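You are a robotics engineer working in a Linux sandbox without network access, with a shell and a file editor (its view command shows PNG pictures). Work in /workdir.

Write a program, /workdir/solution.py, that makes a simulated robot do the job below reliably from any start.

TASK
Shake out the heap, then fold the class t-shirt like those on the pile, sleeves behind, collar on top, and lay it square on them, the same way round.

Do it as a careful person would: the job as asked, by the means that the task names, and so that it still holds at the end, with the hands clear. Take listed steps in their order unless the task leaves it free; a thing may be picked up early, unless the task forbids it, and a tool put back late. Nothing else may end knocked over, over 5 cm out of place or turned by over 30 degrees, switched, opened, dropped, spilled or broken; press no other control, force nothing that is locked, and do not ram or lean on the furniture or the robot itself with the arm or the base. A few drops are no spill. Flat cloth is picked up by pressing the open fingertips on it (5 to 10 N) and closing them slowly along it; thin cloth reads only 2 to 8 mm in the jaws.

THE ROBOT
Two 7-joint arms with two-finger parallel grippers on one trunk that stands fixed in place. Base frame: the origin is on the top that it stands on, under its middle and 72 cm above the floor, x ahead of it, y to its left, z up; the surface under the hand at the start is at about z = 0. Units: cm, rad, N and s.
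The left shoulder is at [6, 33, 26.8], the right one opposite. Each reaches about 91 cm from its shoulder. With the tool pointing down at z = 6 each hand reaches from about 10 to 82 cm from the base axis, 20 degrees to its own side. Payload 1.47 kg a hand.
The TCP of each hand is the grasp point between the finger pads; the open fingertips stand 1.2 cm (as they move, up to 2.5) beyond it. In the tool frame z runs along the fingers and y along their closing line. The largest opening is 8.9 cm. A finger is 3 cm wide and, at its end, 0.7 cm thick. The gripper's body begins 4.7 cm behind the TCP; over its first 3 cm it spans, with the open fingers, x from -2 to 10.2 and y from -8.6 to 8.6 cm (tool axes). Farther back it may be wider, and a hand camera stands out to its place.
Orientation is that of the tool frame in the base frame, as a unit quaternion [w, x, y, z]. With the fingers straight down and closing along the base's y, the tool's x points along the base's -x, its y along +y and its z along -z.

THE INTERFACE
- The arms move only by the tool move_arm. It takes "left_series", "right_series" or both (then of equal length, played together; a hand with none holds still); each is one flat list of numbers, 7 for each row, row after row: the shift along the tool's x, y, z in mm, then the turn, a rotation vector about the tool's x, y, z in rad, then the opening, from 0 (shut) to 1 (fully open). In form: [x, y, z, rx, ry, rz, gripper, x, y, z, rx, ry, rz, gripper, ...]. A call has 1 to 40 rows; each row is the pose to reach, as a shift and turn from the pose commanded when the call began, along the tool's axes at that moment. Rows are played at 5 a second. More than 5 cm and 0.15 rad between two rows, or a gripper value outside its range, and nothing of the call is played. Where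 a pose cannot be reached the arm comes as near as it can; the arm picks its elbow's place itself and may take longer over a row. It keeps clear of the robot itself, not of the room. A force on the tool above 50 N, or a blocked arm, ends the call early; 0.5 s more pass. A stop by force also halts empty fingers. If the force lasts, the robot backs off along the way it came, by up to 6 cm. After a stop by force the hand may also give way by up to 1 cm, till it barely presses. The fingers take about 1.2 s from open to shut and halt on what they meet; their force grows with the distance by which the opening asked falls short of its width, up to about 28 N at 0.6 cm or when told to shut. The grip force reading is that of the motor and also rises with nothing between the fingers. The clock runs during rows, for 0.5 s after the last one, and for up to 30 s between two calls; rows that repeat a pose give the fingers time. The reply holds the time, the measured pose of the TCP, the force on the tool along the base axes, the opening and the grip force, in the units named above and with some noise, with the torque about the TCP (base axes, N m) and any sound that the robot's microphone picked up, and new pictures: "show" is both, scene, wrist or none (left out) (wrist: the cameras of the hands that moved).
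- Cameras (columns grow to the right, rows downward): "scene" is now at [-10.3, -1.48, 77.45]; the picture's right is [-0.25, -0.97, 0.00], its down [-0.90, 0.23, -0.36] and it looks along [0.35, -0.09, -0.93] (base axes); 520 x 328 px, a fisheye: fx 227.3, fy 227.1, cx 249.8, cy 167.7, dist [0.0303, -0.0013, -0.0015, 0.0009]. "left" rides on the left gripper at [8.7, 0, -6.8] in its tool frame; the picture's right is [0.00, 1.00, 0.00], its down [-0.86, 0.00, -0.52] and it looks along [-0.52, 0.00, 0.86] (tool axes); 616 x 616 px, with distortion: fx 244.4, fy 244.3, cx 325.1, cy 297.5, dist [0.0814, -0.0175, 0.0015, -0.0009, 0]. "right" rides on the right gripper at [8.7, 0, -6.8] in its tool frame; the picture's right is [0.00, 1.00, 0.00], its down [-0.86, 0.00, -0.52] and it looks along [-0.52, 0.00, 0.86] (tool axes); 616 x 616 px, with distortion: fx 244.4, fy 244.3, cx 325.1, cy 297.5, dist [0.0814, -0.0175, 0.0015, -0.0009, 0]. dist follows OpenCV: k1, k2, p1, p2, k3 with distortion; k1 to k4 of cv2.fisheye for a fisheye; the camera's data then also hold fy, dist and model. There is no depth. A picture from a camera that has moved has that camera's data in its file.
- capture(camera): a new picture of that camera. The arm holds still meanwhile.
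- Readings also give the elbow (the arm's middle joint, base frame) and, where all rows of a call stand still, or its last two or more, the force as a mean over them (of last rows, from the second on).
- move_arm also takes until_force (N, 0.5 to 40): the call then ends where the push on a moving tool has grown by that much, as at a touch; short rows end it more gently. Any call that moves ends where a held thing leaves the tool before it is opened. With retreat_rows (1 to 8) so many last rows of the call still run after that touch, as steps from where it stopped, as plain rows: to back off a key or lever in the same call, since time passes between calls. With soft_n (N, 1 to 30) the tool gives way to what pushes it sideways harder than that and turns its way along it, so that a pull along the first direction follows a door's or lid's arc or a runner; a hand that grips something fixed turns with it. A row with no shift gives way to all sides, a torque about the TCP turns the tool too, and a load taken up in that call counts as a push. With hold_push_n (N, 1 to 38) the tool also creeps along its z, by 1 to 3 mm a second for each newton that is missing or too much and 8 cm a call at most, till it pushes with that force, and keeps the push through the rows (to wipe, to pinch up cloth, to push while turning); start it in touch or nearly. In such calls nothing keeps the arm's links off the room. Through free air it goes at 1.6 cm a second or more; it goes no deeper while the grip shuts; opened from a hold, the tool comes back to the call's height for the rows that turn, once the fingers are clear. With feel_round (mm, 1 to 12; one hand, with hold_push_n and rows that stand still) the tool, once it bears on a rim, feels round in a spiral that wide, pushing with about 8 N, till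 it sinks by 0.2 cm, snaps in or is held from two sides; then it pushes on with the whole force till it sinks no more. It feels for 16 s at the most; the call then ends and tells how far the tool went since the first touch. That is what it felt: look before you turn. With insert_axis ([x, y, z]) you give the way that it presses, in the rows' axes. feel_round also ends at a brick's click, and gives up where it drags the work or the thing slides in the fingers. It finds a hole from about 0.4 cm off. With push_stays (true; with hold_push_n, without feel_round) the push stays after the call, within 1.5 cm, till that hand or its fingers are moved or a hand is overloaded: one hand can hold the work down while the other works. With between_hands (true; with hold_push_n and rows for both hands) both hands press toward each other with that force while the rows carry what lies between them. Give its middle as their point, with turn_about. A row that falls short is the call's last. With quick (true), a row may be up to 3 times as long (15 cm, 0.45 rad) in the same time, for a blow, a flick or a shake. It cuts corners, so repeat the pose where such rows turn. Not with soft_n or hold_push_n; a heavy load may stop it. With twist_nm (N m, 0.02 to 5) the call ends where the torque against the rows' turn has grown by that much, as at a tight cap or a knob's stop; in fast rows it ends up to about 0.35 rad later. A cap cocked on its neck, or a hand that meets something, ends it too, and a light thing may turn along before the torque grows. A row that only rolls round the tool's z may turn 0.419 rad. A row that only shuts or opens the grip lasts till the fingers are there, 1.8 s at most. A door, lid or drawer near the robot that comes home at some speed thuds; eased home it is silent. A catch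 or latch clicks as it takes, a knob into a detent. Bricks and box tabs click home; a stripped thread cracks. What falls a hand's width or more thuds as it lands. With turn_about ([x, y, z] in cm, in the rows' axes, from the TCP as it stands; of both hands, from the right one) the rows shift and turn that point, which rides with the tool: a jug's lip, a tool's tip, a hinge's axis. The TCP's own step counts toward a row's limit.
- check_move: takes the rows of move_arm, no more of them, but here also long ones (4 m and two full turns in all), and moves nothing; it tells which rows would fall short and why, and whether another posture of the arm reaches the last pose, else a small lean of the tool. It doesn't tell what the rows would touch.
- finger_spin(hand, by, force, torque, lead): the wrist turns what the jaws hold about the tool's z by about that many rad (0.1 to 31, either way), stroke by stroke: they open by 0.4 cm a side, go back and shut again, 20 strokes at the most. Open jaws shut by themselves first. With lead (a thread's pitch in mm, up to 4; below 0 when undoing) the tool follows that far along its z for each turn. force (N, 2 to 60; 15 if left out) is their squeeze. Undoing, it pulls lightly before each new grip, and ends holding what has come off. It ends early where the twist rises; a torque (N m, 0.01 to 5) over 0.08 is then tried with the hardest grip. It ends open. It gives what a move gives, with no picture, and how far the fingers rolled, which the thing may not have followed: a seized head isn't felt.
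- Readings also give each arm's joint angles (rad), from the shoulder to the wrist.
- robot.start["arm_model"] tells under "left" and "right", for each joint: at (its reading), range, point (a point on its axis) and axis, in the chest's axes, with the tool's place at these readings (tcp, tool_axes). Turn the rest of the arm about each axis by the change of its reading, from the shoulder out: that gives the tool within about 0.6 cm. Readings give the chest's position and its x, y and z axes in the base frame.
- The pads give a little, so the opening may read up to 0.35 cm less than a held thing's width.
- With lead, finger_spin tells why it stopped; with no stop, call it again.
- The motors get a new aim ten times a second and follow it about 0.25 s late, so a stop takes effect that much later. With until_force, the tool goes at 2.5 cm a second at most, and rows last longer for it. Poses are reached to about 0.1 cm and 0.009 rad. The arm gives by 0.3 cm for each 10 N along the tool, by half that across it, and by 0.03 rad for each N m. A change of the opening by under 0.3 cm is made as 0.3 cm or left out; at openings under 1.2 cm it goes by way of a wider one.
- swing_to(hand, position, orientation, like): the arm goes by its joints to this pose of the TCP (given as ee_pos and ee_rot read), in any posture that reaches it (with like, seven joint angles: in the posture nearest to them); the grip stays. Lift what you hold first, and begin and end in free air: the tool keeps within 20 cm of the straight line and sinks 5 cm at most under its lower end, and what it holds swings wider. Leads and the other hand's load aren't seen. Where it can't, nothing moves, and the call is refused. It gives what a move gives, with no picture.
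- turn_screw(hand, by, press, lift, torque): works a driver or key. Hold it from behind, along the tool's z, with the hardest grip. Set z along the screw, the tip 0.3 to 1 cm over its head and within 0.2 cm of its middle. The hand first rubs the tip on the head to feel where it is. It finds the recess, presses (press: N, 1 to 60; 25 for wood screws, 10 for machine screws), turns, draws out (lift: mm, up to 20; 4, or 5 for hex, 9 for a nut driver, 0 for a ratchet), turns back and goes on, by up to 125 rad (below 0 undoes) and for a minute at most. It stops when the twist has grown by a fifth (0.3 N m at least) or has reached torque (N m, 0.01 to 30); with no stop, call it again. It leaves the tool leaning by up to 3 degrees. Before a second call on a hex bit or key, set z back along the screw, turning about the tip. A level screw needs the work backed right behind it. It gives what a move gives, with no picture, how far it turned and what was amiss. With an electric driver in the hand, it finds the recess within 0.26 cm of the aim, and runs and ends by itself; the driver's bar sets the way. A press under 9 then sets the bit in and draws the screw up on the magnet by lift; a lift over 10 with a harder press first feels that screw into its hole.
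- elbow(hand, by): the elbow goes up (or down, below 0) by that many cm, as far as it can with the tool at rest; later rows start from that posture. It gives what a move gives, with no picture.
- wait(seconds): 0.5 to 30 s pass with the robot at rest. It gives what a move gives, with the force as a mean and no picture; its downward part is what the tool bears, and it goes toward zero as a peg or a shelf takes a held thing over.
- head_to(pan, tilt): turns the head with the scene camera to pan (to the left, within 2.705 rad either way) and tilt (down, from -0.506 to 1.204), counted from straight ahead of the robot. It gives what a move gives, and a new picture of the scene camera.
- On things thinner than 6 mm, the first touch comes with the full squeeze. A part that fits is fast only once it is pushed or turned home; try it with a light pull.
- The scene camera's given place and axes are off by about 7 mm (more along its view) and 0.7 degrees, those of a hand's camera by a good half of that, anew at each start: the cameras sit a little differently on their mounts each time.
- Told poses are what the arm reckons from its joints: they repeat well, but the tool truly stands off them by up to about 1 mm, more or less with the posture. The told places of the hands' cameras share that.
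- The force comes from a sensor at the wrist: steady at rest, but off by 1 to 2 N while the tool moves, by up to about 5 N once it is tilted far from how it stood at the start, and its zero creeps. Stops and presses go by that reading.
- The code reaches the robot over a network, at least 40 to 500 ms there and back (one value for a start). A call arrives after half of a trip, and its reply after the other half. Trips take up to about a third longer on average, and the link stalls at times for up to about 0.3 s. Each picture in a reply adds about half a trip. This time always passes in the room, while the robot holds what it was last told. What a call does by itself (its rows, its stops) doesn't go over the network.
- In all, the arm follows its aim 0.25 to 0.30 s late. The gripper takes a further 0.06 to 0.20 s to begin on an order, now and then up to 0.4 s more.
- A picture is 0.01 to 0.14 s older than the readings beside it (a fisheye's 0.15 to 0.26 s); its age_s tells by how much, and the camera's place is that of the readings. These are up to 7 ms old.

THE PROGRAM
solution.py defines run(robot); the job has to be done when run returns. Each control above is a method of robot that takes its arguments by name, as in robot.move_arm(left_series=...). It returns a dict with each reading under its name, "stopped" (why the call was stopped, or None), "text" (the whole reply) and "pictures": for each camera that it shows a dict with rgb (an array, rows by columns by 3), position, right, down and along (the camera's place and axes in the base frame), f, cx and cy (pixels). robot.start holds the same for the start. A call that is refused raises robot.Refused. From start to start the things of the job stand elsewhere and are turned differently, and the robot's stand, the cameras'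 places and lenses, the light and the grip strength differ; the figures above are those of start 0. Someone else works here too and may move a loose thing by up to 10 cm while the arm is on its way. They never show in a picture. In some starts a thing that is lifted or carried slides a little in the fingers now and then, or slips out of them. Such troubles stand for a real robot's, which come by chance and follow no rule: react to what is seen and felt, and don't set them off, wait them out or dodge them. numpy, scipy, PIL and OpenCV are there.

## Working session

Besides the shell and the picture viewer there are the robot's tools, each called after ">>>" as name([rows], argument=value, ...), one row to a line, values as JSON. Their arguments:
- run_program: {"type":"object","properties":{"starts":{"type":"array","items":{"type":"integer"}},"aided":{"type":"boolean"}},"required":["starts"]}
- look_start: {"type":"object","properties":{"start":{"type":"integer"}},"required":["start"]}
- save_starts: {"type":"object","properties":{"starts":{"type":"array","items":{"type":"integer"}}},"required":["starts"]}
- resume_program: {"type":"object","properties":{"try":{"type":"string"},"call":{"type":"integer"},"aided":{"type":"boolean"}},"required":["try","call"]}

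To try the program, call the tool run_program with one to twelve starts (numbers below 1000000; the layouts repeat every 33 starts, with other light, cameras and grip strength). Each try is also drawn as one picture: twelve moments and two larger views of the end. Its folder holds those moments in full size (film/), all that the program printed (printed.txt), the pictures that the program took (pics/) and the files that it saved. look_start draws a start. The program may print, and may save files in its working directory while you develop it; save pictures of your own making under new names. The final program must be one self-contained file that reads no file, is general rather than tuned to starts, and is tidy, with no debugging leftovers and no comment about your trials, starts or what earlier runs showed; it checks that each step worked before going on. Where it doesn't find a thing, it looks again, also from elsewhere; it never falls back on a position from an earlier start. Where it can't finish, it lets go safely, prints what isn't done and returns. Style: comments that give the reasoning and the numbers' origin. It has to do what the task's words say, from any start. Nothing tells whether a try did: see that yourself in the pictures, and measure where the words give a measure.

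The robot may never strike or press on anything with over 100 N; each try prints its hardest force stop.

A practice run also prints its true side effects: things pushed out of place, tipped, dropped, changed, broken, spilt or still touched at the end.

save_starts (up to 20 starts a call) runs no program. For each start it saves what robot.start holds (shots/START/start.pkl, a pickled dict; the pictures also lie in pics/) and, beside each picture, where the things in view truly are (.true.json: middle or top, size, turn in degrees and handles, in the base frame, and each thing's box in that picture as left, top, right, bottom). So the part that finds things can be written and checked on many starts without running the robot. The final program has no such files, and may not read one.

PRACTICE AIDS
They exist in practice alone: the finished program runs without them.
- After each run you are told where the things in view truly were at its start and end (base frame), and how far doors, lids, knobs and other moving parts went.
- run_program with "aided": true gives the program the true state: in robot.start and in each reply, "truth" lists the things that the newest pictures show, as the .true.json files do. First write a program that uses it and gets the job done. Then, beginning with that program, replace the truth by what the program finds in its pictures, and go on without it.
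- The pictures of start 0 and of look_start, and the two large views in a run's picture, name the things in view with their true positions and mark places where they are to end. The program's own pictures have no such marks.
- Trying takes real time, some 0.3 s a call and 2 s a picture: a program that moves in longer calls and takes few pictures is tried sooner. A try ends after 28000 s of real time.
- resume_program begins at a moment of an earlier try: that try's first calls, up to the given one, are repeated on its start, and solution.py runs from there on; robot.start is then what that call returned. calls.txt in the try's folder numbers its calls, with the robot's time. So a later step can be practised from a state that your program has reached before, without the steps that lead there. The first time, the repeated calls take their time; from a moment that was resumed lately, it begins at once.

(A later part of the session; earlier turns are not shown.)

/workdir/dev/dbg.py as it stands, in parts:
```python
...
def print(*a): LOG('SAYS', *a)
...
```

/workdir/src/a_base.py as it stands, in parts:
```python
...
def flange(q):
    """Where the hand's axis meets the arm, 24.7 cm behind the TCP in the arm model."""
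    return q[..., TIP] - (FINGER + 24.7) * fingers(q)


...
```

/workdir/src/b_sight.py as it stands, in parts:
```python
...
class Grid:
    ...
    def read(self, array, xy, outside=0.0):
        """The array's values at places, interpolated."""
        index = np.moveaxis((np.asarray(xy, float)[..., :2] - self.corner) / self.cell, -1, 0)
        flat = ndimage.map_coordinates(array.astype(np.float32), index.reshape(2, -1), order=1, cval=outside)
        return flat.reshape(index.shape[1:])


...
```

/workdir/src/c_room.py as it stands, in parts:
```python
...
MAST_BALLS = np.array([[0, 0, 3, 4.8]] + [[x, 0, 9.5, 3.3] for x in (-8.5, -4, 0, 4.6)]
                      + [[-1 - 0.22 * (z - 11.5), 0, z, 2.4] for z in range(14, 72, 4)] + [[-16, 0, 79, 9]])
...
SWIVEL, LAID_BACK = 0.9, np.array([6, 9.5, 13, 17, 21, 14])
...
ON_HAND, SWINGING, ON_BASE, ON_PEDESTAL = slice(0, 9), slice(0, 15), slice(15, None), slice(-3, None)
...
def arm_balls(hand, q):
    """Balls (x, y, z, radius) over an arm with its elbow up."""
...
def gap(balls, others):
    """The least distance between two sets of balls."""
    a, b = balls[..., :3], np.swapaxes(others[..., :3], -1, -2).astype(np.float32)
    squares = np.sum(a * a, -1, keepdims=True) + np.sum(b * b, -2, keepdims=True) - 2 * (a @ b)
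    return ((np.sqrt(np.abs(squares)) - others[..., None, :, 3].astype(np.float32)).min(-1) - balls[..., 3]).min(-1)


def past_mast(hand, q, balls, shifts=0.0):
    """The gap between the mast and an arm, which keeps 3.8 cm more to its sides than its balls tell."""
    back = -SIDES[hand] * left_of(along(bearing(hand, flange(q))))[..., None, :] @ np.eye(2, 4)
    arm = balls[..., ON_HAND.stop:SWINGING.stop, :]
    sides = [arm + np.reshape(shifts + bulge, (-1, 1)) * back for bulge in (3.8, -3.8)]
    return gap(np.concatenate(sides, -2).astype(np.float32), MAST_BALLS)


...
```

```bash
cd /workdir; for s in 4 15 10 22 5 13 21 1 18 0 7 11; do echo "== $s: $(grep -v '^[0-9]' runs/026_start$s/log.txt | grep -v '   packet\|held\|FLAT\|   side\|^layout\|diag' | tr -s ' ' | tr '\n' ';' | cut -c1-900)"; grep '^[0-9]' runs/026_start$s/log.txt | grep -i 'short\|force\|blocked' | cut -c1-420; done
```

```text
== 4: pile;pile -18.1,-13.6 -25.2 21.7,18.1,5.9;bf 1: -0.4 -1: 0.4;bf 1: 1.7 -1: 1.6;final L-1: 32,20 -108 L1: 19,-24 48 S1: 22,-13 51 S-1: 41,-16 138; station -3.6,13.6 171; station -3.6,13.6 171; elbow left -0.9 [19.0, 55.3, 41.59] want z 42.0; room lifting_ways lr 44 0.1 lean0 0.09; elbow right 0.9 [9.2, -50.8, 50.4] want z 50.0; elbow right 0.9 [-17.39, -33.9, 45.2] want z 45.4; elbow right 0.9 [-16.71, -30.29, 45.9] want z 43.5; elbow right 0.9 [-22.61, -31.58, 34.91] want z 39.9; elbow right 0.9 [-17.5, -33.2, 45.09] want z 47.1;Traceback (most recent call last):; File "solution.py", line 1962, in run; try: f(robot); ~^^^^^^^; File "solution.py", line 2023, in run; j.lift_onto_pile(ways); ~~~~~~~~~~~~~~~~^^^^^^; File "solution.py", line 1984, in wrapper; def wrapper(self, *a, **k): f(self, *a, **k); return o(self, *a, **k); ~^^^^^^^^^^^^^^^; File "solution.py", line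 1733, in lift_onto_pi
25 [42 t=41.5 c=4] touch_down<height_by_touch L 29.5,37.7,43.0,0.2,-0.0,-0.0 w2.95 F0 q0.3,-0.7,-0.3,1.9,-0.2,1.9,0.3 R -18.0,-13.6,5.9,-0.0,-0.0,-0.0 w0.0 F-0 q2.1,-0.3,0.4,2.8,0.2,0.6,2.3 stopped in row 15 (right hand): the force on the tool changed by as much as was asked; the commanded pose now lies on the row's line, as far along as  
53 [267 t=112.3 c=25] lift_onto_pile<run L -7.4,-0.2,27.9,-5.0,0.9,-0.1 w0.0 F-0 q2.5,-0.0,-0.0,2.0,-0.7,1.8,-2.5 R -11.3,-13.2,27.8,4.4,0.6,-0.1 w0.0 F0 q0.9,-1.0,1.1,2.1,0.3,1.9,-2.7  left hand out of reach, approached as far as the arm can: row 10 (row 10: the arm would meet the robot's body; short by 1.1 cm and 0.017 rad)
55 [271 t=114.9 c=25] lift_onto_pile<run L -7.4,-0.1,27.9,-5.0,0.9,-0.2 w0.0 F-0 q2.5,-0.0,-0.0,2.0,-0.7,1.8,-2.5 R -11.3,-14.6,27.9,4.4,0.6,-0.1 w0.0 F1 q1.9,-0.3,0.6,2.1,-0.1,1.8,-2.0  left hand out of reach, approached as far as the arm can: row 1 (row 1: the arm would meet the robot's body; short by 2.0 cm and 0.052 rad)
== 15: pile;pile -15.7,-10.1 -50.2 21.1,17.4,6.0;bf 1: -0.8 -1: 0.0;bf 1: 1.6 -1: 1.2;final L-1: 31,20 -108 L1: 19,-23 48 S1: 21,-16 51 S-1: 40,-19 132; station -3.6,15.0 168; station -3.6,15.0 168; elbow left -0.9 [19.1, 55.29, 41.47] want z 41.9; room lifting_ways lr 35 -0.1 lean0 0.20; elbow right 0.9 [8.4, -51.11, 50.3] want z 50.2; elbow right 0.9 [-16.59, -37.81, 45.6] want z 45.6; elbow right 0.9 [-14.9, -29.71, 47.7] want z 43.3; elbow right 0.9 [-18.9, -35.9, 42.8] want z 43.2; elbow left 0.9 [14.19, 57.5, 41.49] want z 41.9; elbow right 0.9 [-14.01, -36.5, 48.62] want z 48.0; elbow left 0.9 [-9.2, 46.78, 48.3] want z 47.7;Traceback (most recent call last):; File "solution.py", line 1962, in run; try: f(robot); ~^^^^^^^; File "solution.py", line 2023, in run; j.lift_onto_pile(ways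); ~~~~~~~~~~~~~~~~^^^^^^; File "solution.py", line 1984, in wrapper; def wrapper(self, *a, **k): f(self, *
22 [48 t=37.6 c=4] touch_down<height_by_touch L 29.5,37.8,43.0,0.2,0.0,0.0 w2.96 F0 q0.8,-0.8,-0.4,1.9,-0.3,2.0,0.6 R -15.9,-10.0,6.0,0.0,-0.0,0.0 w0.0 F0 q2.3,-0.3,0.0,2.8,0.0,0.6,2.3 stopped in row 12 (right hand): the force on the tool changed by as much as was asked; the commanded pose now lies on the row's line, as far along as  
53 [471 t=114.7 c=26] lift_onto_pile<run L -7.8,-8.9,27.8,-2.4,0.6,-0.7 w0.16 F-0 q1.3,-0.5,0.9,2.4,-0.6,0.9,0.2 R -15.7,-19.4,27.9,4.0,0.9,-0.4 w0.6 F-1 q0.7,-1.1,1.4,1.8,0.2,2.3,-2.3  left hand out of reach, approached as far as the arm can: row 17 (row 17: the arm would meet the robot's body; short by 2.2 cm and 0.035 rad)
56 [511 t=118.5 c=26] lift_onto_pile<run L -7.9,-8.8,27.8,-2.4,0.6,-0.7 w0.16 F0 q1.0,-0.8,1.1,2.4,-0.2,0.8,-0.2 R -14.9,-20.5,27.9,4.0,1.0,-0.4 w0.56 F-1 q0.3,-0.2,2.3,1.8,-0.0,2.2,-1.5  left hand out of reach, approached as far as the arm can: row 1 (row 1: the arm would meet the robot's body; short by 2.3 cm and 0.052 rad)
== 10: pile;pile -23.7,-3.3 -64.7 20.8,17.1,5.9;bf 1: -1.4 -1: -1.3;bf 1: -1.3 -1: 0.6;final L-1: 46,11 -165 L1: 16,-17 48 S-1: 38,16 -138 S1: 18,17 -54; station -7.6,16.2 162; station -7.6,16.2 162; elbow left -0.9 [19.11, 55.3, 41.49] want z 41.9; room lifting_ways lr 46 1.1 lean0 0.03; elbow right 0.9 [8.4, -51.1, 50.3] want z 50.1; elbow right 0.9 [-17.22, -29.3, 45.09] want z 44.9; elbow right 0.9 [-19.0, -27.5, 42.02] want z 42.2; elbow right 0.9 [-18.79, -28.69, 42.7] want z 43.2; elbow right 0.9 [-15.9, -29.22, 46.68] want z 47.5; elbow right 0.9 [-18.69, -31.51, 43.41] want z 46.0; elbow right 0.9 [-21.89, -26.91, 35.29] want z 40.3; elbow right 0.9 [-19.41, -21.59, 37.31] want z 40.5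; ONPILE t=142 off 0.3,-0.1 ext 10.6,8.3 10.3,8.9 w 17.1,17.1,17.0,17.1,17.1 rough 0;DONE;
29 [70 t=53.5 c=5] touch_down<height_by_touch L 29.5,37.8,43.0,0.2,0.0,0.0 w2.95 F0 q0.4,-0.7,-0.3,1.9,-0.2,1.9,0.3 R -23.9,-3.3,5.9,-0.0,-0.0,-0.0 w0.0 F0 q2.1,0.1,0.2,2.4,-0.0,0.7,2.4 stopped in row 11 (right hand): the force on the tool changed by as much as was asked; the commanded pose now lies on the row's line, as far along as  
== 22: pile;pile -21.0,-6.4 -63.4 21.5,17.6,5.9;bf 1: -0.6 -1: 0.1;bf 1: -0.7 -1: 0.7;final L-1: 32,20 -108 L1: 19,-22 51 S-1: 42,6 -153 S1: 20,-12 51; station -6.4,16.2 168; station -6.4,16.2 168; elbow left -0.9 [19.0, 55.3, 41.6] want z 42.0; room lifting_ways lr 46 0.9 lean0 0.03; elbow right 0.9 [8.49, -50.98, 50.4] want z 50.1; elbow right 0.9 [-16.91, -31.51, 45.7] want z 45.4; elbow right 0.9 [-15.2, -26.2, 46.6] want z 42.6; elbow right 0.9 [-15.41, -27.9, 46.83] want z 43.6; elbow right 0.9 [-16.0, -31.32, 46.8] want z 47.9; elbow right 0.9 [-19.5, -39.92, 40.6] want z 48.2; elbow right 0.9 [-22.99, -32.81, 33.69] want z 42.6; elbow right 0.9 [-21.71, -29.01, 37.09] want z 43.9; ONPILE t=129 off 0.1,-0.0 ext 10.3,8.4 10.5,8.8 w 17.1,17.1,17.0,17.1,17.1 rough 0;DONE;
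22 [39 t=41.0 c=4] touch_down<height_by_touch L 29.5,37.8,42.9,0.2,-0.0,-0.0 w2.95 F0 q0.3,-0.7,-0.3,1.9,-0.2,1.9,0.3 R -21.1,-6.4,5.9,-0.0,-0.0,0.0 w0.0 F-0 q2.1,-0.1,0.3,2.6,0.0,0.6,2.3 stopped in row 12 (right hand): the force on the tool changed by as much as was asked; the commanded pose now lies on the row's line, as far along as  
== 5: pile;pile -20.3,-14.1 -71.6 21.0,17.2,6.0;bf 1: -0.8 -1: 0.5;bf 1: 2.2 -1: 1.6;final L-1: 50,-9 165 L1: 19,-21 54 S1: 22,-15 51 S-1: 41,-16 138; station -3.6,13.6 171; station -3.6,13.6 171; elbow left -0.9 [19.0, 55.4, 41.6] want z 41.9; room lifting_ways lr 32 -0.7 lean0 0.19; elbow right 0.9 [9.6, -50.6, 50.48] want z 50.0; elbow right 0.9 [-14.42, -36.88, 48.19] want z 46.2; elbow right 0.9 [-12.61, -30.19, 49.9] want z 43.7; elbow right 0.9 [-17.9, -37.3, 43.99] want z 43.7; elbow left 0.9 [11.01, 57.19, 43.39] want z 43.4; elbow right 0.9 [-11.6, -38.9, 50.09] want z 48.2; elbow left 0.9 [-17.51, 38.61, 44.13] want z 46.4; ONPILE t=134 off 0.2,-0.2 ext 10.4,8.4 10.5,8.8 w 17.1,17.2,17.1,17.1,17.1 rough 0;DONE;
25 [53 t=42.1 c=5] touch_down<height_by_touch L 29.5,37.8,43.0,0.2,0.0,-0.0 w2.96 F-0 q0.1,-0.7,-0.1,1.9,-0.1,1.9,0.1 R -20.5,-14.0,6.0,0.0,0.0,-0.0 w0.0 F0 q2.2,-0.2,0.3,2.7,0.1,0.6,2.4 stopped in row 11 (right hand): the force on the tool changed by as much as was asked; the commanded pose now lies on the row's line, as far along as  
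47 [221 t=102.4 c=29] follow<travel L -10.9,21.1,9.0,-1.7,0.0,-0.0 w5.96 F0 q2.8,-0.9,-0.3,3.1,-0.3,1.0,1.1 R -12.8,8.0,9.7,4.5,0.1,0.2 w6.04 F-0 q0.4,-0.8,1.5,2.3,0.9,0.9,-3.0  right hand out of reach, approached as far as the arm can: row 10 (row 10: the arm would meet the robot's body; short by 0.9 cm and 0.035 rad)
== 13: pile; elbow right 0.9 [-2.81, -51.3, 48.5] want z 48.4; elbow right 0.9 [-9.52, -45.21, 49.0] want z 49.3;pile -21.6,-9.5 -32.0 21.7,18.0,5.9;bf 1: -0.4 -1: 0.3;bf 1: 1.7 -1: 1.5;final L-1: 32,20 -108 L1: 19,-24 48 S1: 22,-13 51 S-1: 40,-18 135; station -3.6,13.6 171; station -3.6,13.6 171; elbow left -0.9 [18.8, 55.29, 41.68] want z 42.0; room lifting_ways lr 44 0.1 lean0 0.09; elbow right 0.9 [9.48, -50.58, 50.49] want z 50.1; elbow right 0.9 [-16.71, -33.49, 45.99] want z 45.4; elbow right 0.9 [-15.69, -29.82, 47.01] want z 43.6; elbow right 0.9 [-21.81, -32.19, 37.29] want z 41.2; elbow right 0.9 [-15.28, -32.7, 47.61] want z 47.8; ONPILE t=131 off 0.2,-0.2 ext 10.4,8.4 10.5,8.8 w 17.1,17.1,17.1,17.1,17.1 rough 0;DONE;
26 [46 t=42.9 c=4] touch_down<height_by_touch L 29.5,37.8,43.1,0.2,0.0,-0.0 w3.04 F0 q0.2,-0.7,-0.2,1.9,-0.1,1.9,0.2 R -21.6,-9.5,5.9,0.0,0.0,0.0 w0.0 F0 q1.9,-0.1,0.5,2.6,0.1,0.6,2.4 stopped in row 13 (right hand): the force on the tool changed by as much as was asked; the commanded pose now lies on the row's line, as far along as  
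== 21: pile;pile -18.1,-9.1 -33.7 21.0,17.1,5.9;bf 1: -0.8 -1: -0.1;bf 1: 1.2 -1: 1.1;final L-1: 31,20 -108 L1: 19,-23 48 S1: 21,-15 51 S-1: 39,-18 135; station -3.6,13.6 171; station -3.6,13.6 171; elbow left -0.9 [19.02, 55.28, 41.6] want z 42.0; room lifting_ways lr 44 0.0 lean0 0.08; elbow right 0.9 [9.41, -50.68, 50.5] want z 50.1; elbow right 0.9 [-17.08, -33.09, 45.59] want z 45.3; elbow right 0.9 [-16.5, -30.0, 45.99] want z 43.5; elbow right 0.9 [-22.01, -31.59, 36.79] want z 41.0; elbow right 0.9 [-16.52, -33.0, 46.29] want z 47.5;Traceback (most recent call last):; File "solution.py", line 1962, in run; try: f(robot); ~^^^^^^^; File "solution.py", line 2023, in run; j.lift_onto_pile(ways); ~~~~~~~~~~~~~~~~^^^^^^; File "solution.py", line 1984, in wrapper; def wrapper(self, *a, **k): f(self, *a, **k); return o(self, *a, **k); ~^^^^^^^^^^^^^^^; File "solution.py", line 1733, in lift_on
24 [53 t=41.6 c=4] touch_down<height_by_touch L 29.5,37.8,43.0,0.2,-0.0,0.0 w2.94 F-0 q0.2,-0.7,-0.2,1.9,-0.1,1.9,0.2 R -17.9,-9.2,5.9,1.6,0.0,-0.0 w0.0 F0 q2.0,-0.2,0.4,2.7,0.1,0.6,0.7 stopped in row 10 (right hand): the force on the tool changed by as much as was asked; the commanded pose now lies on the row's line, as far along as  
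54 [252 t=119.1 c=27] lift_onto_pile<run L -7.2,1.0,27.7,-5.0,0.9,-0.1 w0.0 F0 q2.5,-0.0,-0.1,2.0,-0.6,1.8,-2.5 R -12.6,-10.9,27.7,4.3,0.6,0.0 w0.0 F0 q0.9,-1.1,1.1,2.1,0.3,1.8,-2.6  left hand out of reach, approached as far as the arm can: row 10 (row 10: the arm would meet the robot's body; short by 0.4 cm and 0.017 rad)
56 [255 t=121.8 c=27] lift_onto_pile<run L -7.2,1.0,27.7,-5.0,0.9,-0.1 w0.0 F0 q2.5,-0.0,-0.1,2.0,-0.6,1.8,-2.5 R -12.6,-12.1,27.6,4.3,0.6,0.0 w0.0 F-0 q1.8,-0.4,0.7,2.1,-0.1,1.7,-1.9  left hand out of reach, approached as far as the arm can: row 1 (row 1: the arm would meet the robot's body; short by 1.5 cm and 0.035 rad)
== 1: pile;pile -26.4,-17.7 -48.2 20.6,17.0,5.9;bf 1: -1.2 -1: -0.5;bf 1: 1.1 -1: 0.4;final L-1: 45,-16 156 L1: 16,-24 45 S1: 20,-17 48 S-1: 37,-16 141; station -3.6,13.6 171; station -3.6,13.6 171; elbow left -0.9 [19.01, 55.31, 41.62] want z 42.0; room lifting_ways lr 46 -0.1 lean0 0.09; elbow right 0.9 [9.09, -50.61, 50.59] want z 50.1; elbow right 0.9 [-17.32, -33.29, 45.32] want z 45.4; elbow right 0.9 [-15.39, -29.29, 47.19] want z 43.5; elbow right 0.9 [-22.69, -30.1, 34.31] want z 38.7; elbow right 0.9 [-16.2, -31.99, 46.61] want z 47.3; ONPILE t=126 off 0.2,-0.2 ext 10.4,8.4 10.4,8.9 w 17.0,17.0,17.2,17.0,17.2 rough 0;DONE;
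23 [40 t=39.8 c=4] touch_down<height_by_touch L 29.5,37.8,43.0,0.2,-0.0,0.0 w2.96 F0 q0.4,-0.7,-0.3,1.9,-0.2,1.9,0.3 R -26.6,-17.9,5.9,-0.0,-0.0,-0.0 w0.0 F0 q2.3,-0.1,0.4,2.6,0.1,0.6,2.6 stopped in row 11 (right hand): the force on the tool changed by as much as was asked; the commanded pose now lies on the row's line, as far along as  
49 [248 t=105.3 c=26] pinch<lift_onto_pile L -10.9,21.3,-0.3,-4.8,0.0,0.0 w0.0 F2 q2.7,-0.4,-0.4,3.1,-0.3,0.4,-2.1 R -12.7,8.8,-0.3,4.5,0.1,0.0 w0.0 F1 q0.0,-0.7,2.0,2.2,0.9,0.8,-3.1 stopped in row 10 (left hand): the force on the tool passed its limit at 50 N (the readings are from after the stop); the commanded pose is now the me 
== 18: pile; elbow right 0.9 [-2.3, -51.3, 48.82] want z 48.3; elbow right 0.9 [-9.2, -45.2, 49.32] want z 49.3;pile -20.0,-10.2 -46.7 20.8,17.3,5.9;bf 1: -0.8 -1: 0.0;bf 1: 1.6 -1: 1.3;final L-1: 31,20 -108 L1: 19,-23 48 S1: 21,-16 51 S-1: 39,-18 135; station -3.6,13.6 171; station -3.6,13.6 171; elbow left -0.9 [19.09, 55.3, 41.61] want z 42.0; room lifting_ways lr 46 0.0 lean0 0.09; elbow right 0.9 [9.6, -50.71, 50.52] want z 50.0; elbow right 0.9 [-17.22, -34.39, 45.39] want z 45.5; elbow right 0.9 [-15.71, -30.0, 47.01] want z 43.6; elbow right 0.9 [-21.82, -33.1, 37.59] want z 41.5; elbow right 0.9 [-15.32, -34.99, 47.5] want z 48.0; ONPILE t=142 off 0.3,-0.2 ext 10.4,8.4 10.4,8.8 w 17.0,17.0,17.0,17.0,17.2 rough 0;DONE;
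27 [43 t=48.4 c=4] touch_down<height_by_touch L 29.4,37.8,43.0,0.2,-0.0,-0.0 w2.97 F0 q-0.0,-0.7,-0.1,1.9,-0.1,1.9,0.1 R -20.2,-10.1,5.9,0.0,0.0,-0.0 w0.0 F0 q2.1,-0.2,0.4,2.7,0.1,0.6,2.3 stopped in row 11 (right hand): the force on the tool changed by as much as was asked; the commanded pose now lies on the row's line, as far along as  
== 0: pile 29.6,-9.5 -128.7 21.4,17.8,5.9;bf 1: 1.0 -1: 0.2;bf 1: 3.7 -1: 3.6;final L1: -55,16 -12 L-1: -17,2 156 S1: -48,17 -6 S-1: -20,5 141; sleeves 1 print 0; elbow right 0.9 [-13.21, -16.39, 42.29] want z 37.0; elbow right 0.9 [-5.7, -41.9, 52.71] want z 52.7; elbow right 0.9 [-4.29, -40.59, 53.71] want z 52.7; hem [-1] 29.5; elbow right 0.9 [8.49, -51.31, 50.2] want z 50.1; elbow right 0.9 [-17.19, -31.0, 45.4] want z 45.3; elbow right 0.9 [-18.3, -28.3, 43.41] want z 42.7; elbow right 0.9 [-16.99, -32.49, 45.61] want z 44.3; elbow right 0.9 [-16.59, -32.81, 46.11] want z 44.6; elbow right 0.9 [-11.61, -44.99, 47.6] want z 47.5; elbow right 0.9 [-17.3, -22.3, 41.99] want z 41.4; elbow right 0.9 [-15.41, -21.71, 44.2] want z 43.4; elbow right 0.9 [1.29, -26.3, 55.4] want z 45.2; elbow right 0.9 [1.99, -27.09, 55.72] want z 45.8;Traceback (most recent call last):; File "solution.py", line 
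13 [30 t=24.6 c=3] touch_down<height_by_touch L 29.6,37.8,43.0,0.2,0.0,0.0 w2.96 F0 q0.1,-0.7,-0.1,1.9,-0.1,1.9,0.1 R 29.6,-9.4,5.9,-0.0,-0.0,-0.0 w0.0 F0 q0.3,-0.2,0.5,2.7,0.2,0.6,0.7 stopped in row 13 (right hand): the force on the tool changed by as much as was asked; the commanded pose now lies on the row's line, as far along as  
101 [393 t=268.6 c=30] tuck_under<fold_side L -53.4,16.5,7.5,-3.6,-0.0,-0.0 w0.0 F0 q2.6,0.6,0.4,1.6,-0.3,1.0,-0.5 R -20.7,-0.6,6.5,2.7,0.0,-0.0 w0.0 F-0 q1.9,0.1,0.4,2.4,-0.0,0.7,-0.4  right hand out of reach, approached as far as the arm can: row 2 (row 2: the arm would meet the robot's body; short by 1.4 cm and 0.0 rad)
102 [395 t=270.7 c=30] tuck_under<fold_side L -52.5,18.3,9.4,-3.6,-0.0,0.0 w0.0 F0 q2.5,0.6,0.4,1.6,-0.3,1.0,-0.5 R -20.3,0.5,7.4,2.7,0.0,-0.0 w0.0 F-0 q2.9,0.1,-0.7,2.4,0.1,0.7,-0.5  right hand out of reach, approached as far as the arm can: row 2 (row 2: the arm would meet the robot's body; short by 2.7 cm and 0.0 rad)
== 7: pile;pile 33.9,-6.3 -144.5 21.7,17.8,5.9;bf 1: 0.9 -1: 0.1;bf 1: 3.3 -1: 3.4;final L1: -54,16 -12 L-1: -17,3 153 S-1: -20,5 141 S1: -48,19 -6; sleeves -1 print 0; elbow right 0.9 [1.79, -18.01, 52.2] want z 43.7; hem [1] 29.6; elbow right 0.9 [11.4, -48.89, 51.4] want z 50.1; elbow right 0.9 [-14.49, -40.91, 46.9] want z 46.4; elbow right 0.9 [-16.99, -37.99, 45.1] want z 44.2; elbow right 0.9 [-17.01, -35.79, 45.49] want z 44.8; elbow right 0.9 [-16.6, -36.2, 45.9] want z 45.0; elbow right 0.9 [-17.18, -29.01, 45.0] want z 46.2; elbow right 0.9 [8.99, -50.91, 50.39] want z 50.1; elbow right 0.9 [-15.21, -22.19, 44.7] want z 43.1; elbow right 0.9 [-17.69, -22.02, 41.0] want z 40.9; elbow right 0.9 [-18.01, -26.0, 43.01] want z 42.8; elbow right 0.9 [-17.7, -26.2, 43.49] want z 43.1; elbow right 0.9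 [-15.5, -39.49, 46.3] want z 47.5; elbow right 0.9 [-15.12, -14.71, 37.11] want z 38.0; el
16 [37 t=33.1 c=4] touch_down<height_by_touch L 29.5,37.7,43.0,0.2,0.0,-0.0 w2.96 F-0 q-0.0,-0.7,-0.1,1.9,-0.1,1.9,0.1 R 34.0,-6.3,5.9,0.0,-0.0,0.0 w0.0 F0 q0.5,-0.0,0.2,2.5,0.0,0.6,0.7 stopped in row 15 (right hand): the force on the tool changed by as much as was asked; the commanded pose now lies on the row's line, as far along as  
137 [516 t=363.3 c=32] slide<push L -4.6,16.8,0.2,-3.3,0.0,0.0 w7.0 F-0 q2.7,-0.7,-1.0,3.1,-1.0,0.7,-0.6 R -16.5,-25.1,42.9,2.8,0.0,0.0 w2.99 F-0 q2.5,-0.7,0.2,2.0,0.1,1.9,-0.2  left hand out of reach, approached as far as the arm can: row 4 (row 4: the arm would meet the robot's body; short by 0.8 cm and 0.0 rad)
== 11: pile;pile 32.8,-5.5 -141.3 21.7,17.8,5.9;bf 1: 0.9 -1: 0.1;bf 1: 3.3 -1: 3.4;final L1: -54,16 -12 L-1: -17,3 153 S-1: -20,5 141 S1: -48,19 -6; sleeves -1 print 0; elbow right 0.9 [-4.09, -23.7, 53.2] want z 43.7; hem [1] 29.8; elbow right 0.9 [11.81, -48.51, 51.5] want z 50.1; elbow right 0.9 [-14.89, -40.98, 46.41] want z 46.4; elbow right 0.9 [-17.49, -38.5, 44.19] want z 44.2; elbow right 0.9 [-17.39, -36.2, 45.0] want z 44.8; elbow right 0.9 [-17.01, -36.31, 45.41] want z 45.0; elbow right 0.9 [-17.72, -29.7, 44.5] want z 46.4; elbow right 0.9 [9.31, -50.89, 50.39] want z 50.0; elbow right 0.9 [-15.39, -22.39, 44.51] want z 43.2; elbow right 0.9 [-18.01, -22.01, 40.59] want z 40.8; elbow right 0.9 [-18.32, -26.29, 42.71] want z 42.8; elbow right 0.9 [-17.9, -26.3, 43.3] want z 43.2; elbow right 0.9 [-14.68, -39.18, 47.31] want z 47.5; elbow right 0.9 [-15.31, -14.9, 36.89] want z 38.
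16 [44 t=30.4 c=4] touch_down<height_by_touch L 29.5,37.7,43.0,0.2,0.0,0.0 w3.04 F0 q0.0,-0.7,-0.1,1.9,-0.1,1.9,0.1 R 32.8,-5.4,5.9,0.0,-0.0,0.0 w0.0 F-0 q0.3,-0.0,0.5,2.5,0.0,0.6,0.8 stopped in row 14 (right hand): the force on the tool changed by as much as was asked; the commanded pose now lies on the row's line, as far along as  
72 [329 t=213.2 c=30] pinch<lay_by_hem L -13.3,16.7,-0.2,-2.3,0.0,0.0 w0.0 F-0 q2.1,-0.2,0.4,3.0,0.3,0.4,0.0 R -29.7,-3.5,-0.3,4.0,0.0,0.0 w0.0 F2 q2.6,0.3,-0.1,2.3,0.1,0.5,-1.6 stopped in row 6 (left hand): the force on the tool passed its limit at 50 N (the readings are from after the stop); the commanded pose is now the mea 
135 [492 t=368.2 c=35] slide<push L -4.7,16.7,0.1,-3.3,-0.0,-0.0 w6.97 F-0 q2.7,-0.7,-1.0,3.1,-1.0,0.7,-0.6 R -16.7,-24.9,43.0,2.8,0.0,-0.0 w3.04 F-0 q2.5,-0.7,0.2,1.9,0.1,1.9,-0.2  left hand out of reach, approached as far as the arm can: row 4 (row 4: the arm would meet the robot's body; short by 0.9 cm and 0.0 rad)
```

```bash
cd /workdir; cat > /tmp/q1.py <<'E'
exec(open('/workdir/src/a_base.py').read()+open('/workdir/src/b_sight.py').read()+open('/workdir/src/c_room.py').read())
np.set_printoptions(precision=1,suppress=True,linewidth=200)
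def show(h,v):
    q=np.array(list(v)+[0.]); b=arm_balls(h,q)
    d=np.linalg.norm(b[:,None,:3]-MAST_BALLS[None,:,:3],axis=-1)-b[:,None,3]-MAST_BALLS[None,:,3]
    print(h,v,'flange',flange(q),'mast gaps',d.min(1)[:15],'past',past_mast(h,q,b),past_mast(h,q,b,LAID_BACK),'self',gap(b[ON_HAND],b[17:]))
show('left',(-7.8,-8.9,27.8,-2.4,0.6,-0.7))
show('left',(-7.4,-0.2,27.9,-5.0,0.9,-0.1))
show('left',(-7.2,1.0,27.7,-5.0,0.9,-0.1))
show('right',(-12.8,8.0,9.7,4.5,0.1,0.2))
show('right',(-20.7,-0.6,6.5,2.7,0,0))
show('right',(-20.3,0.5,7.4,2.7,0,0))
show('left',(-4.6,16.8,0.2,-3.3,0,0))
show('left',(-10.9,21.3,0.,-4.8,0,0))
show('left',(-13.3,16.7,0.,-2.3,0,0))
E
python3 /tmp/q1.py; grep '^[0-9]' runs/026_start15/log.txt | sed -n '44,56p' | cut -c1-250; echo; grep -A3 -B6 '^101 ' runs/026_start0/log.txt | cut -c1-250; echo;  grep -A2 -B4 '^49 ' runs/026_start1/log.txt | cut -c1-230; echo; grep -A2 -B4 '^72 ' runs/026_start11/log.txt | cut -c1-230;
```

```text
left (-7.8, -8.9, 27.8, -2.4, 0.6, -0.7) flange [-22.    7.7  44.4] mast gaps [ 3.1  3.8  0.6  8.5  4.2  0.6  7.   4.7  7.9  7.  10.4 16.  23.2 30.1 28.3] past 3.3568993 9.184994 self 27.556824
left (-7.4, -0.2, 27.9, -5.0, 0.9, -0.1) flange [-28.8   2.2  44.8] mast gaps [ 0.3  0.1  6.7  4.7  3.7  8.3  6.4  9.  12.4 10.7  8.8 10.7 16.2 22.2 23.2] past 5.0742455 12.731012 self 21.461191
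left (-7.2, 1.0, 27.7, -5.0, 0.9, -0.1) flange [-28.6   3.4  44.6] mast gaps [ 0.2 -0.1  6.8  5.6  3.7  8.3  7.   9.  12.4 11.   9.5 11.6 17.  23.  23.7] past 5.7417965 13.107754 self 20.393152
right (-12.8, 8.0, 9.7, 4.5, 0.1, 0.2) flange [-15.5   2.6  36.4] mast gaps [ 3.7  9.1  2.2  4.4  7.6  1.8  5.6  2.7  1.5 -1.4  2.1  8.2 15.5 22.  23. ] past -4.6055326 0.64314604 self 28.079588
right (-20.7, -0.6, 6.5, 2.7, 0, 0) flange [-20.7  -0.6  33.9] mast gaps [ 6.3  6.3  9.9 13.6  9.2 11.3 13.8  8.3  6.9  3.9  4.7  8.8 14.9 20.8 22.2] past 0.17333364 6.0242767 self 29.27285
right (-20.3, 0.5, 7.4, 2.7, 0, 0) flange [-20.3   0.5  34.8] mast gaps [ 6.   6.9  9.7 13.7  8.8 11.2 14.1  7.8  6.3  2.9  3.8  8.2 14.7 20.8 22.2] past -0.5824938 5.0375843 self 29.722443
left (-4.6, 16.8, 0.2, -3.3, 0, 0) flange [-4.6 16.8 27.6] mast gaps [10.  14.7  5.7 11.4 13.3  7.6 11.7  9.4  9.3 15.6 21.2 26.6 32.7 37.8 33.4] past 14.346846 16.591242 self 5.4415345
left (-10.9, 21.3, 0.0, -4.8, 0, 0) flange [-10.9  21.3  27.4] mast gaps [16.3 14.3 16.1 21.9 14.4 15.6 20.2 15.2 14.6 17.8 21.3 25.2 30.2 34.6 31.2] past 14.709299 19.62391 self 6.7280164
left (-13.3, 16.7, 0.0, -2.3, 0, 0) flange [-13.3  16.7  27.4] mast gaps [12.4 14.7  7.   7.9 13.4  8.7  9.5 12.1 11.2 14.  17.  20.6 25.2 29.3 27.8] past 10.872282 15.842363 self 12.810588
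48 [371 t=100.1 c=26] set_elbow<set_elbows L -10.2,23.4,0.9,-1.8,0.0,0.0 w6.04 F0 q3.0,-0.6,-0.7,3.2,-0.7,0.7,1.2 R -13.0,10.8,0.9,4.5,0.1,0.2 w6.0 F1 q0.1,-0.7,2.0,2.3,0.9,0.6,-3.0  
49 [407 t=105.7 c=26] pinch<lift_onto_pile L -10.3,23.3,-0.1,-1.8,0.0,0.0 w0.16 F7 q3.0,-0.6,-0.7,3.2,-0.7,0.6,1.2 R -12.9,11.1,0.5,4.5,0.1,0.2 w0.68 F7 q0.1,-0.7,2.0,2.3,0.9,0.6,-3.0  
50 [416 t=106.9 c=26] pinch<lift_onto_pile L -10.2,23.5,3.8,-1.8,0.3,-0.1 w0.12 F-0 q3.1,-0.5,-0.3,3.0,-0.4,0.9,1.3 R -13.0,10.8,3.6,4.4,0.4,0.3 w0.6 F-1 q0.3,-0.9,1.9,2.2,0.6,0.7,-2.6  
51 [427 t=108.9 c=26] lift_onto_pile<run L -10.3,23.3,21.0,-1.8,0.2,-0.1 w0.16 F0 q2.7,-1.0,0.1,2.7,-0.1,1.5,0.9 R -13.1,10.9,21.1,4.5,0.3,0.2 w0.6 F-1 q0.4,-0.8,1.4,2.0,0.4,1.1,-2.7  
52 [434 t=110.3 c=26] set_elbow<set_elbows L -10.3,23.3,21.0,-1.8,0.2,-0.1 w0.16 F0 q2.0,-1.2,0.6,2.7,0.3,1.6,0.4 R -13.0,10.9,21.0,4.5,0.3,0.2 w0.6 F-1 q0.4,-0.8,1.5,2.0,0.4,1.1,-2.7  
53 [471 t=114.7 c=26] lift_onto_pile<run L -7.8,-8.9,27.8,-2.4,0.6,-0.7 w0.16 F-0 q1.3,-0.5,0.9,2.4,-0.6,0.9,0.2 R -15.7,-19.4,27.9,4.0,0.9,-0.4 w0.6 F-1 q0.7,-1.1,1.4,1.8,0.2,2.3,-2.3  left hand out of reach, approached as far as the arm can: row 17
54 [484 t=116.0 c=26] set_elbow<set_elbows L -7.9,-8.8,27.8,-2.4,0.6,-0.7 w0.16 F0 q1.0,-0.8,1.1,2.4,-0.2,0.8,-0.2 R -15.7,-19.4,28.0,4.0,0.9,-0.4 w0.6 F-1 q0.7,-1.1,1.4,1.7,0.2,2.3,-2.3  
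55 [503 t=117.7 c=26] set_elbow<set_elbows L -7.9,-8.8,27.8,-2.4,0.6,-0.7 w0.16 F0 q1.0,-0.8,1.1,2.4,-0.2,0.8,-0.2 R -15.7,-19.4,28.0,4.0,0.9,-0.4 w0.6 F-1 q0.2,-0.2,2.3,1.8,-0.0,2.2,-1.5  
56 [511 t=118.5 c=26] lift_onto_pile<run L -7.9,-8.8,27.8,-2.4,0.6,-0.7 w0.16 F0 q1.0,-0.8,1.1,2.4,-0.2,0.8,-0.2 R -14.9,-20.5,27.9,4.0,1.0,-0.4 w0.56 F-1 q0.3,-0.2,2.3,1.8,-0.0,2.2,-1.5  left hand out of reach, approached as far as the arm can: row 

97 [386 t=261.9 c=30] follow<travel L -55.3,9.2,0.3,-3.6,-0.0,0.0 w3.48 F-0 q2.5,0.9,0.3,1.3,-0.3,1.0,-0.6 R -24.5,-5.9,0.5,2.7,0.0,0.0 w3.48 F0 q2.0,0.2,0.4,2.5,-0.1,0.5,-0.2  
98 [389 t=265.3 c=30] pinch<tuck_under L -55.5,9.3,-0.3,-3.6,-0.0,0.0 w0.0 F6 q2.5,0.9,0.3,1.3,-0.3,0.9,-0.6 R -24.6,-5.9,-0.3,2.7,-0.0,0.0 w0.0 F6 q2.0,0.2,0.4,2.5,-0.2,0.5,-0.2  
99 [390 t=266.3 c=30] pinch<tuck_under L -53.6,12.5,3.4,-3.6,-0.0,-0.0 w0.0 F-0 q2.5,0.7,0.4,1.5,-0.3,0.9,-0.6 R -22.9,-2.6,3.5,2.7,0.0,0.0 w0.0 F-0 q2.0,0.1,0.4,2.4,-0.1,0.6,-0.3  
   held 0.40,0.40
100 [392 t=267.4 c=30] stretch<tuck_under L -54.8,13.1,3.8,-3.6,-0.0,-0.0 w0.0 F0 q2.5,0.8,0.4,1.5,-0.3,1.0,-0.6 R -21.8,-3.0,3.7,2.7,0.0,-0.0 w0.0 F0 q1.9,0.1,0.4,2.5,-0.1,0.6,-0.3  
   elbow right 0.9 [1.29, -26.3, 55.4] want z 45.2
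101 [393 t=268.6 c=30] tuck_under<fold_side L -53.4,16.5,7.5,-3.6,-0.0,-0.0 w0.0 F0 q2.6,0.6,0.4,1.6,-0.3,1.0,-0.5 R -20.7,-0.6,6.5,2.7,0.0,-0.0 w0.0 F-0 q1.9,0.1,0.4,2.4,-0.0,0.7,-0.4  right hand out of reach, approached as far as the arm can: row 2
   elbow right 0.9 [1.99, -27.09, 55.72] want z 45.8
102 [395 t=270.7 c=30] tuck_under<fold_side L -52.5,18.3,9.4,-3.6,-0.0,0.0 w0.0 F0 q2.5,0.6,0.4,1.6,-0.3,1.0,-0.5 R -20.3,0.5,7.4,2.7,0.0,-0.0 w0.0 F-0 q2.9,0.1,-0.7,2.4,0.1,0.7,-0.5  right hand out of reach, approached as far as the arm can: row 2 (
Traceback (most recent call last):

   elbow right 0.9 [-17.32, -33.29, 45.32] want z 45.4
47 [243 t=100.1 c=26] follow<travel L -10.8,21.3,1.0,-4.9,0.0,0.0 w6.0 F0 q2.7,-0.5,-0.4,3.1,-0.3,0.5,-2.1 R -12.6,8.7,0.9,4.5,0.1,0.0 w5.95 F0 q0.1,-0.7,2.0,2.2,0.9,0.8,-3.0  
48 [244 t=101.0 c=26] set_elbow<set_elbows L -10.8,21.3,1.0,-4.9,0.0,0.0 w6.0 F0 q2.7,-0.5,-0.4,3.1,-0.3,0.5,-2.1 R -12.6,8.7,0.9,4.5,0.1,0.0 w5.95 F0 q0.1,-0.7,2.0,2.2,0.9,0.8,-3.0  
   elbow right 0.9 [-15.39, -29.29, 47.19] want z 43.5
49 [248 t=105.3 c=26] pinch<lift_onto_pile L -10.9,21.3,-0.3,-4.8,0.0,0.0 w0.0 F2 q2.7,-0.4,-0.4,3.1,-0.3,0.4,-2.1 R -12.7,8.8,-0.3,4.5,0.1,0.0 w0.0 F1 q0.0,-0.7,2.0,2.2,0.9,0.8,-3.1 stopped in row 10 (left hand): the force on the
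50 [251 t=107.4 c=26] pinch<lift_onto_pile L -10.9,21.2,4.0,-4.8,0.1,0.0 w0.0 F0 q2.8,-0.6,-0.3,3.0,-0.3,0.8,-2.1 R -12.7,8.7,4.0,4.4,0.9,-0.0 w0.0 F-0 q0.1,-1.3,1.9,1.7,0.4,1.4,-2.5  
   held 0.40,0.40

68 [316 t=199.8 c=29] set_elbow<set_elbows L -29.4,39.7,9.6,-3.8,0.0,0.0 w2.99 F-0 q0.8,0.2,2.5,2.6,-0.2,0.8,-0.4 R -53.2,8.0,9.3,2.5,-0.3,-0.0 w2.99 F0 q2.4,0.8,0.2,1.2,0.1,0.9,-0.1  
69 [319 t=203.3 c=29] swing<set_elbow L -29.4,39.8,9.7,-3.8,0.0,0.0 w2.99 F0 q3.0,-0.2,0.3,2.6,0.1,0.8,-0.6 R -53.2,8.0,9.3,2.5,-0.3,-0.0 w2.99 F0 q2.4,0.8,0.2,1.2,0.1,0.9,-0.1  
70 [322 t=206.5 c=29] follow<travel L -28.5,11.7,32.9,-3.9,0.0,0.0 w2.99 F-0 q2.4,-0.2,0.1,1.9,0.0,1.5,-1.4 R -16.6,-25.0,43.0,2.8,-0.0,0.0 w2.99 F-0 q2.5,-0.7,0.2,1.9,0.1,1.9,-0.2  
71 [326 t=210.3 c=30] follow<travel L -13.3,16.8,0.3,-2.3,0.0,0.0 w2.99 F0 q2.1,-0.3,0.4,3.0,0.3,0.4,0.0 R -29.6,-3.6,0.2,4.0,0.0,0.0 w2.99 F-0 q2.6,0.3,-0.1,2.3,0.1,0.5,-1.6  
72 [329 t=213.2 c=30] pinch<lay_by_hem L -13.3,16.7,-0.2,-2.3,0.0,0.0 w0.0 F-0 q2.1,-0.2,0.4,3.0,0.3,0.4,0.0 R -29.7,-3.5,-0.3,4.0,0.0,0.0 w0.0 F2 q2.6,0.3,-0.1,2.3,0.1,0.5,-1.6 stopped in row 6 (left hand): the force on the tool 
73 [330 t=214.2 c=30] pinch<lay_by_hem L -13.3,16.7,2.8,-2.3,-0.0,-0.0 w0.0 F0 q2.2,-0.4,0.4,3.0,0.3,0.5,-0.0 R -29.7,-3.5,2.8,4.0,0.0,0.0 w0.0 F-0 q2.5,0.3,-0.1,2.3,0.0,0.6,-1.6  
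74 [335 t=219.0 c=30] lay_down<lay_by_hem L -45.5,27.2,44.2,-1.8,-0.1,-0.0 w0.0 F-0 q2.3,0.3,0.9,1.1,-0.2,1.7,1.4 R -50.5,2.8,44.5,4.5,-0.4,0.3 w0.0 F-0 q2.6,0.3,-0.0,1.1,-0.0,1.2,-1.9  
```

```bash
cd /workdir; for s in 7 11; do echo "== $s"; grep -v '^[0-9]' runs/026_start$s/log.txt | grep -v 'elbow' | tail -12 | cut -c1-200; done; sed -n '/^128 /,/^146 /p' runs/026_start7/log.txt | cut -c1-210; sed -n '/^26 /,$p' runs/026_start13/log.txt | awk '/^[0-9]/{print $1,$3,$4,$5}' | tr '\n' ';'
```

```text
== 7
   side 23.6,23.7,23.6,29.3,28.9 rough 0
   held 0.40,0.40
   side 16.8,16.8,16.8,16.7,16.9 rough 0
   held 0.40,0.40
   packet -41,14 -12 LW 22.2,18.0 w 17.1,17.6,18.1,18.6,18.9 out 0.1,0.6 fill 1.00 pr 4.6,-0.2 rough 0
   station 14.6,13.3 3
   packet -14,19 -10 LW 21.9,18.0 w 16.9,17.4,18.0,18.5,18.9 out 0.2,0.8 fill 1.00 pr 4.9,-0.1 rough 0
   packet 15,13 3 LW 22.1,18.0 w 17.0,17.5,18.0,18.3,18.8 out 0.2,0.6 fill 0.99 pr 4.8,-0.1 rough 0
   room lifting_ways lr 22 1.4 lean0 0.03
   held 0.40,0.40
   ONPILE t=414 off -0.0,0.2 ext 10.4,8.8 10.5,8.4 w 17.1,17.1,17.1,17.2,17.1 rough 0
DONE
== 11
   side 23.6,23.7,23.5,29.3,28.9 rough 0
   held 0.40,0.40
   side 16.8,16.7,16.7,16.8,16.9 rough 0
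   held 0.40,0.40
   packet -41,14 -12 LW 22.3,18.2 w 17.0,17.5,18.2,18.7,18.9 out 0.0,0.6 fill 0.99 pr 4.6,-0.2 rough 0
   station 14.6,13.3 3
   packet -14,19 -10 LW 22.1,18.0 w 16.9,17.6,18.0,18.4,19.0 out 0.1,0.7 fill 1.00 pr 4.8,-0.1 rough 0
   packet 15,13 2 LW 21.8,18.0 w 16.8,17.5,18.0,18.5,18.8 out 0.2,0.6 fill 1.00 pr 4.8,-0.0 rough 0
   room lifting_ways lr 20 1.2 lean0 0.03
   held 0.40,0.40
   ONPILE t=415 off 0.0,0.2 ext 10.4,8.9 10.5,8.4 w 17.2,17.1,17.1,17.1,17.2 rough 0
DONE
128 [498 t=346.1 c=32] set_elbow<set_elbows L -11.1,17.9,7.1,-3.3,0.0,0.0 w7.0 F0 q2.1,-0.7,0.4,3.0,0.3,0.8,-1.1 R -16.5,-25.1,42.9,2.8,0.0,0.0 w2.99 F-0 q2.5,-0.7,0.2,2.0,0.1,1.9,-0.2  
129 [500 t=347.9 c=32] follow<travel L -10.9,18.4,23.0,-3.1,0.0,0.0 w3.03 F-0 q2.0,-1.0,0.3,2.7,0.2,1.4,-1.0 R -16.5,-25.1,42.9,2.8,0.0,0.0 w2.99 F-0 q2.5,-0.7,0.2,2.0,0.1,1.9,-0.2  
   packet -14,19 -10 LW 21.9,18.0 w 16.9,17.4,18.0,18.5,18.9 out 0.2,0.8 fill 1.00 pr 4.9,-0.1 rough 0
130 [502 t=349.5 c=32] set_elbow<set_elbows L -11.0,18.4,23.0,-3.1,0.0,0.0 w3.03 F0 q2.1,-0.9,0.2,2.7,0.2,1.4,-0.9 R -16.5,-25.1,42.9,2.8,0.0,0.0 w2.99 F-0 q2.5,-0.7,0.2,2.0,0.1,1.9,-0.2  
131 [503 t=351.3 c=32] follow<travel L -11.1,18.1,9.6,-3.3,-0.0,0.0 w7.0 F0 q2.2,-0.8,0.2,3.0,0.2,0.9,-1.1 R -16.5,-25.1,42.9,2.8,0.0,0.0 w2.99 F-0 q2.5,-0.7,0.2,2.0,0.1,1.9,-0.2  
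132 [504 t=352.3 c=32] set_elbow<slide L -11.1,18.1,9.6,-3.3,-0.0,0.0 w7.0 F0 q2.2,-0.8,0.2,3.0,0.2,0.9,-1.1 R -16.5,-25.1,42.9,2.8,0.0,0.0 w2.99 F-0 q2.5,-0.7,0.2,2.0,0.1,1.9,-0.2  
133 [507 t=354.5 c=32] swing<set_elbow L -11.1,18.0,9.7,-3.3,-0.0,0.0 w7.0 F0 q2.6,-0.8,-0.2,3.0,-0.2,0.9,-0.8 R -16.5,-25.1,42.9,2.8,0.0,0.0 w2.99 F-0 q2.5,-0.7,0.2,2.0,0.1,1.9,-0.2  
134 [509 t=356.5 c=32] set_elbow<slide L -11.1,18.1,9.6,-3.3,-0.0,0.0 w7.0 F-0 q1.6,-1.1,0.9,2.9,0.8,1.3,-1.6 R -16.5,-25.1,42.8,2.8,0.0,0.0 w2.99 F-0 q2.5,-0.7,0.2,2.0,0.1,1.9,-0.2  
   elbow left -0.9 [2.49, 58.1, 42.39] want z 41.9
135 [511 t=358.5 c=32] slide<push L -11.1,18.0,0.9,-3.3,-0.0,0.0 w7.0 F-0 q2.0,-0.5,0.6,3.1,0.6,0.5,-1.3 R -16.5,-25.1,42.9,2.8,0.0,0.0 w2.99 F0 q2.5,-0.7,0.2,2.0,0.1,1.9,-0.2  
136 [513 t=360.3 c=32] slide<push L -11.1,18.0,0.3,-3.3,-0.0,0.0 w7.0 F0 q2.0,-0.4,0.6,3.1,0.6,0.5,-1.3 R -16.5,-25.1,42.9,2.8,0.0,0.0 w2.99 F0 q2.5,-0.7,0.2,2.0,0.1,1.9,-0.2  
137 [516 t=363.3 c=32] slide<push L -4.6,16.8,0.2,-3.3,0.0,0.0 w7.0 F-0 q2.7,-0.7,-1.0,3.1,-1.0,0.7,-0.6 R -16.5,-25.1,42.9,2.8,0.0,0.0 w2.99 F-0 q2.5,-0.7,0.2,2.0,0.1,1.9,-0.2  left hand out of reach, approach
138 [517 t=364.5 c=32] slide<push L -4.6,16.7,-0.1,-3.3,0.0,0.0 w7.0 F0 q2.7,-0.7,-1.0,3.1,-1.0,0.7,-0.6 R -16.5,-25.1,42.9,2.8,0.0,0.0 w2.99 F0 q2.5,-0.7,0.2,2.0,0.1,1.9,-0.2  
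139 [520 t=367.0 c=32] slide<push L 5.7,14.6,-0.1,-3.2,-0.0,-0.0 w7.0 F0 q2.3,-1.1,-1.3,3.1,-1.3,1.1,-0.9 R -16.5,-25.1,42.9,2.8,0.0,0.0 w2.99 F-0 q2.5,-0.7,0.2,2.0,0.1,1.9,-0.2  
140 [521 t=368.2 c=32] slide<push L 5.7,14.6,-0.3,-3.2,-0.0,-0.0 w7.0 F0 q2.3,-1.1,-1.3,3.1,-1.3,1.1,-0.9 R -16.5,-25.1,42.9,2.8,0.0,0.0 w2.99 F0 q2.5,-0.7,0.2,2.0,0.1,1.9,-0.2  
141 [523 t=370.6 c=32] slide<push L 17.6,13.4,-0.3,-3.1,-0.0,0.0 w7.0 F-0 q2.1,-1.1,-1.5,3.0,-1.4,1.1,-1.2 R -16.5,-25.1,42.9,2.8,0.0,0.0 w2.99 F-0 q2.5,-0.7,0.2,2.0,0.1,1.9,-0.2  
142 [525 t=372.4 c=32] set_elbow<set_elbows L 17.6,13.4,-0.3,-3.1,-0.0,0.0 w7.0 F-0 q1.6,-0.4,-0.7,3.1,-0.6,0.4,-1.6 R -16.5,-25.1,42.8,2.8,-0.0,0.0 w2.99 F-0 q2.5,-0.7,0.2,2.0,0.1,1.9,-0.2  
143 [526 t=373.8 c=32] let_go<slide L 17.6,13.4,7.7,-3.1,0.0,-0.0 w7.0 F1 q1.5,-0.8,-0.6,3.0,-0.5,0.9,-1.7 R -16.5,-25.1,42.8,2.8,0.0,0.0 w2.99 F-0 q2.5,-0.7,0.2,2.0,0.1,1.9,-0.2  
144 [528 t=375.1 c=33] set_elbow<set_elbows L 17.6,13.5,7.7,-3.1,-0.0,0.0 w7.0 F-0 q1.3,-0.8,-0.3,3.0,-0.3,0.9,-1.8 R -16.5,-25.1,42.8,2.8,-0.0,0.0 w2.99 F-0 q2.5,-0.7,0.2,2.0,0.1,1.9,-0.2  
145 [530 t=376.9 c=33] follow<travel L 17.6,13.3,23.0,-3.1,0.0,-0.0 w2.96 F0 q1.4,-0.9,-0.2,2.7,-0.2,1.4,-1.9 R -16.5,-25.1,42.9,2.8,0.0,0.0 w2.99 F-0 q2.5,-0.7,0.2,2.0,0.1,1.9,-0.2  
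   packet 15,13 3 LW 22.1,18.0 w 17.0,17.5,18.0,18.3,18.8 out 0.2,0.6 fill 0.99 pr 4.8,-0.1 rough 0
   room lifting_ways lr 22 1.4 lean0 0.03
146 [532 t=378.9 c=33] set_elbow<set_elbows L 17.6,13.3,22.9,-3.1,0.0,-0.0 w2.96 F0 q1.2,-0.9,-0.1,2.7,-0.1,1.4,-2.0 R -16.5,-25.1,42.9,2.8,0.0,0.0 w2.99 F-0 q2.5,-0.7,0.2,2.0,0.1,1.9,-0.2  
26 t=42.9 c=4] touch_down<height_by_touch;27 t=63.6 c=22] run<run;28 t=65.7 c=22] follow<travel;29 t=67.3 c=23] follow<travel;30 t=69.2 c=23] set_elbow<set_elbows;31 t=70.2 c=23] follow<travel;32 t=72.8 c=24] follow<travel;33 t=73.8 c=24] set_elbow<slide;34 t=75.0 c=24] swing<set_elbow;35 t=76.5 c=24] set_elbow<slide;36 t=77.9 c=24] slide<push;37 t=79.5 c=24] slide<push;38 t=81.0 c=24] slide<push;39 t=82.0 c=24] slide<push;40 t=84.1 c=24] slide<push;41 t=85.1 c=24] slide<push;42 t=87.3 c=24] slide<push;43 t=88.7 c=24] set_elbow<set_elbows;44 t=89.9 c=24] let_go<slide;45 t=91.0 c=25] set_elbow<set_elbows;46 t=92.6 c=25] follow<travel;47 t=95.6 c=26] set_elbow<set_elbows;48 t=97.1 c=26] set_elbow<set_elbows;49 t=102.6 c=26] follow<travel;50 t=103.6 c=26] set_elbow<set_elbows;51 t=104.7 c=27] set_elbow<set_elbows;52 t=106.0 c=27] follow<travel;53 t=106.9 c=27] set_elbow<set_elbows;54 t=111.9 c=27] pinch<lift_onto_pile;55 t=113.5 c=27] pinch<lift_onto_pile;56 t=115.7 c=27] lift_onto_pile<run;57 t=119.1 c=27] lift_onto_pile<run;58 t=120.7 c=27] set_elbow<set_elbows;59 t=125.3 c=27] lift_onto_pile<run;60 t=126.4 c=27] set_elbow<set_elbows;61 t=128.6 c=27] let_go<lift_onto_pile;62 t=131.3 c=27] follow<travel;63 t=133.5 c=27] follow<travel;
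```

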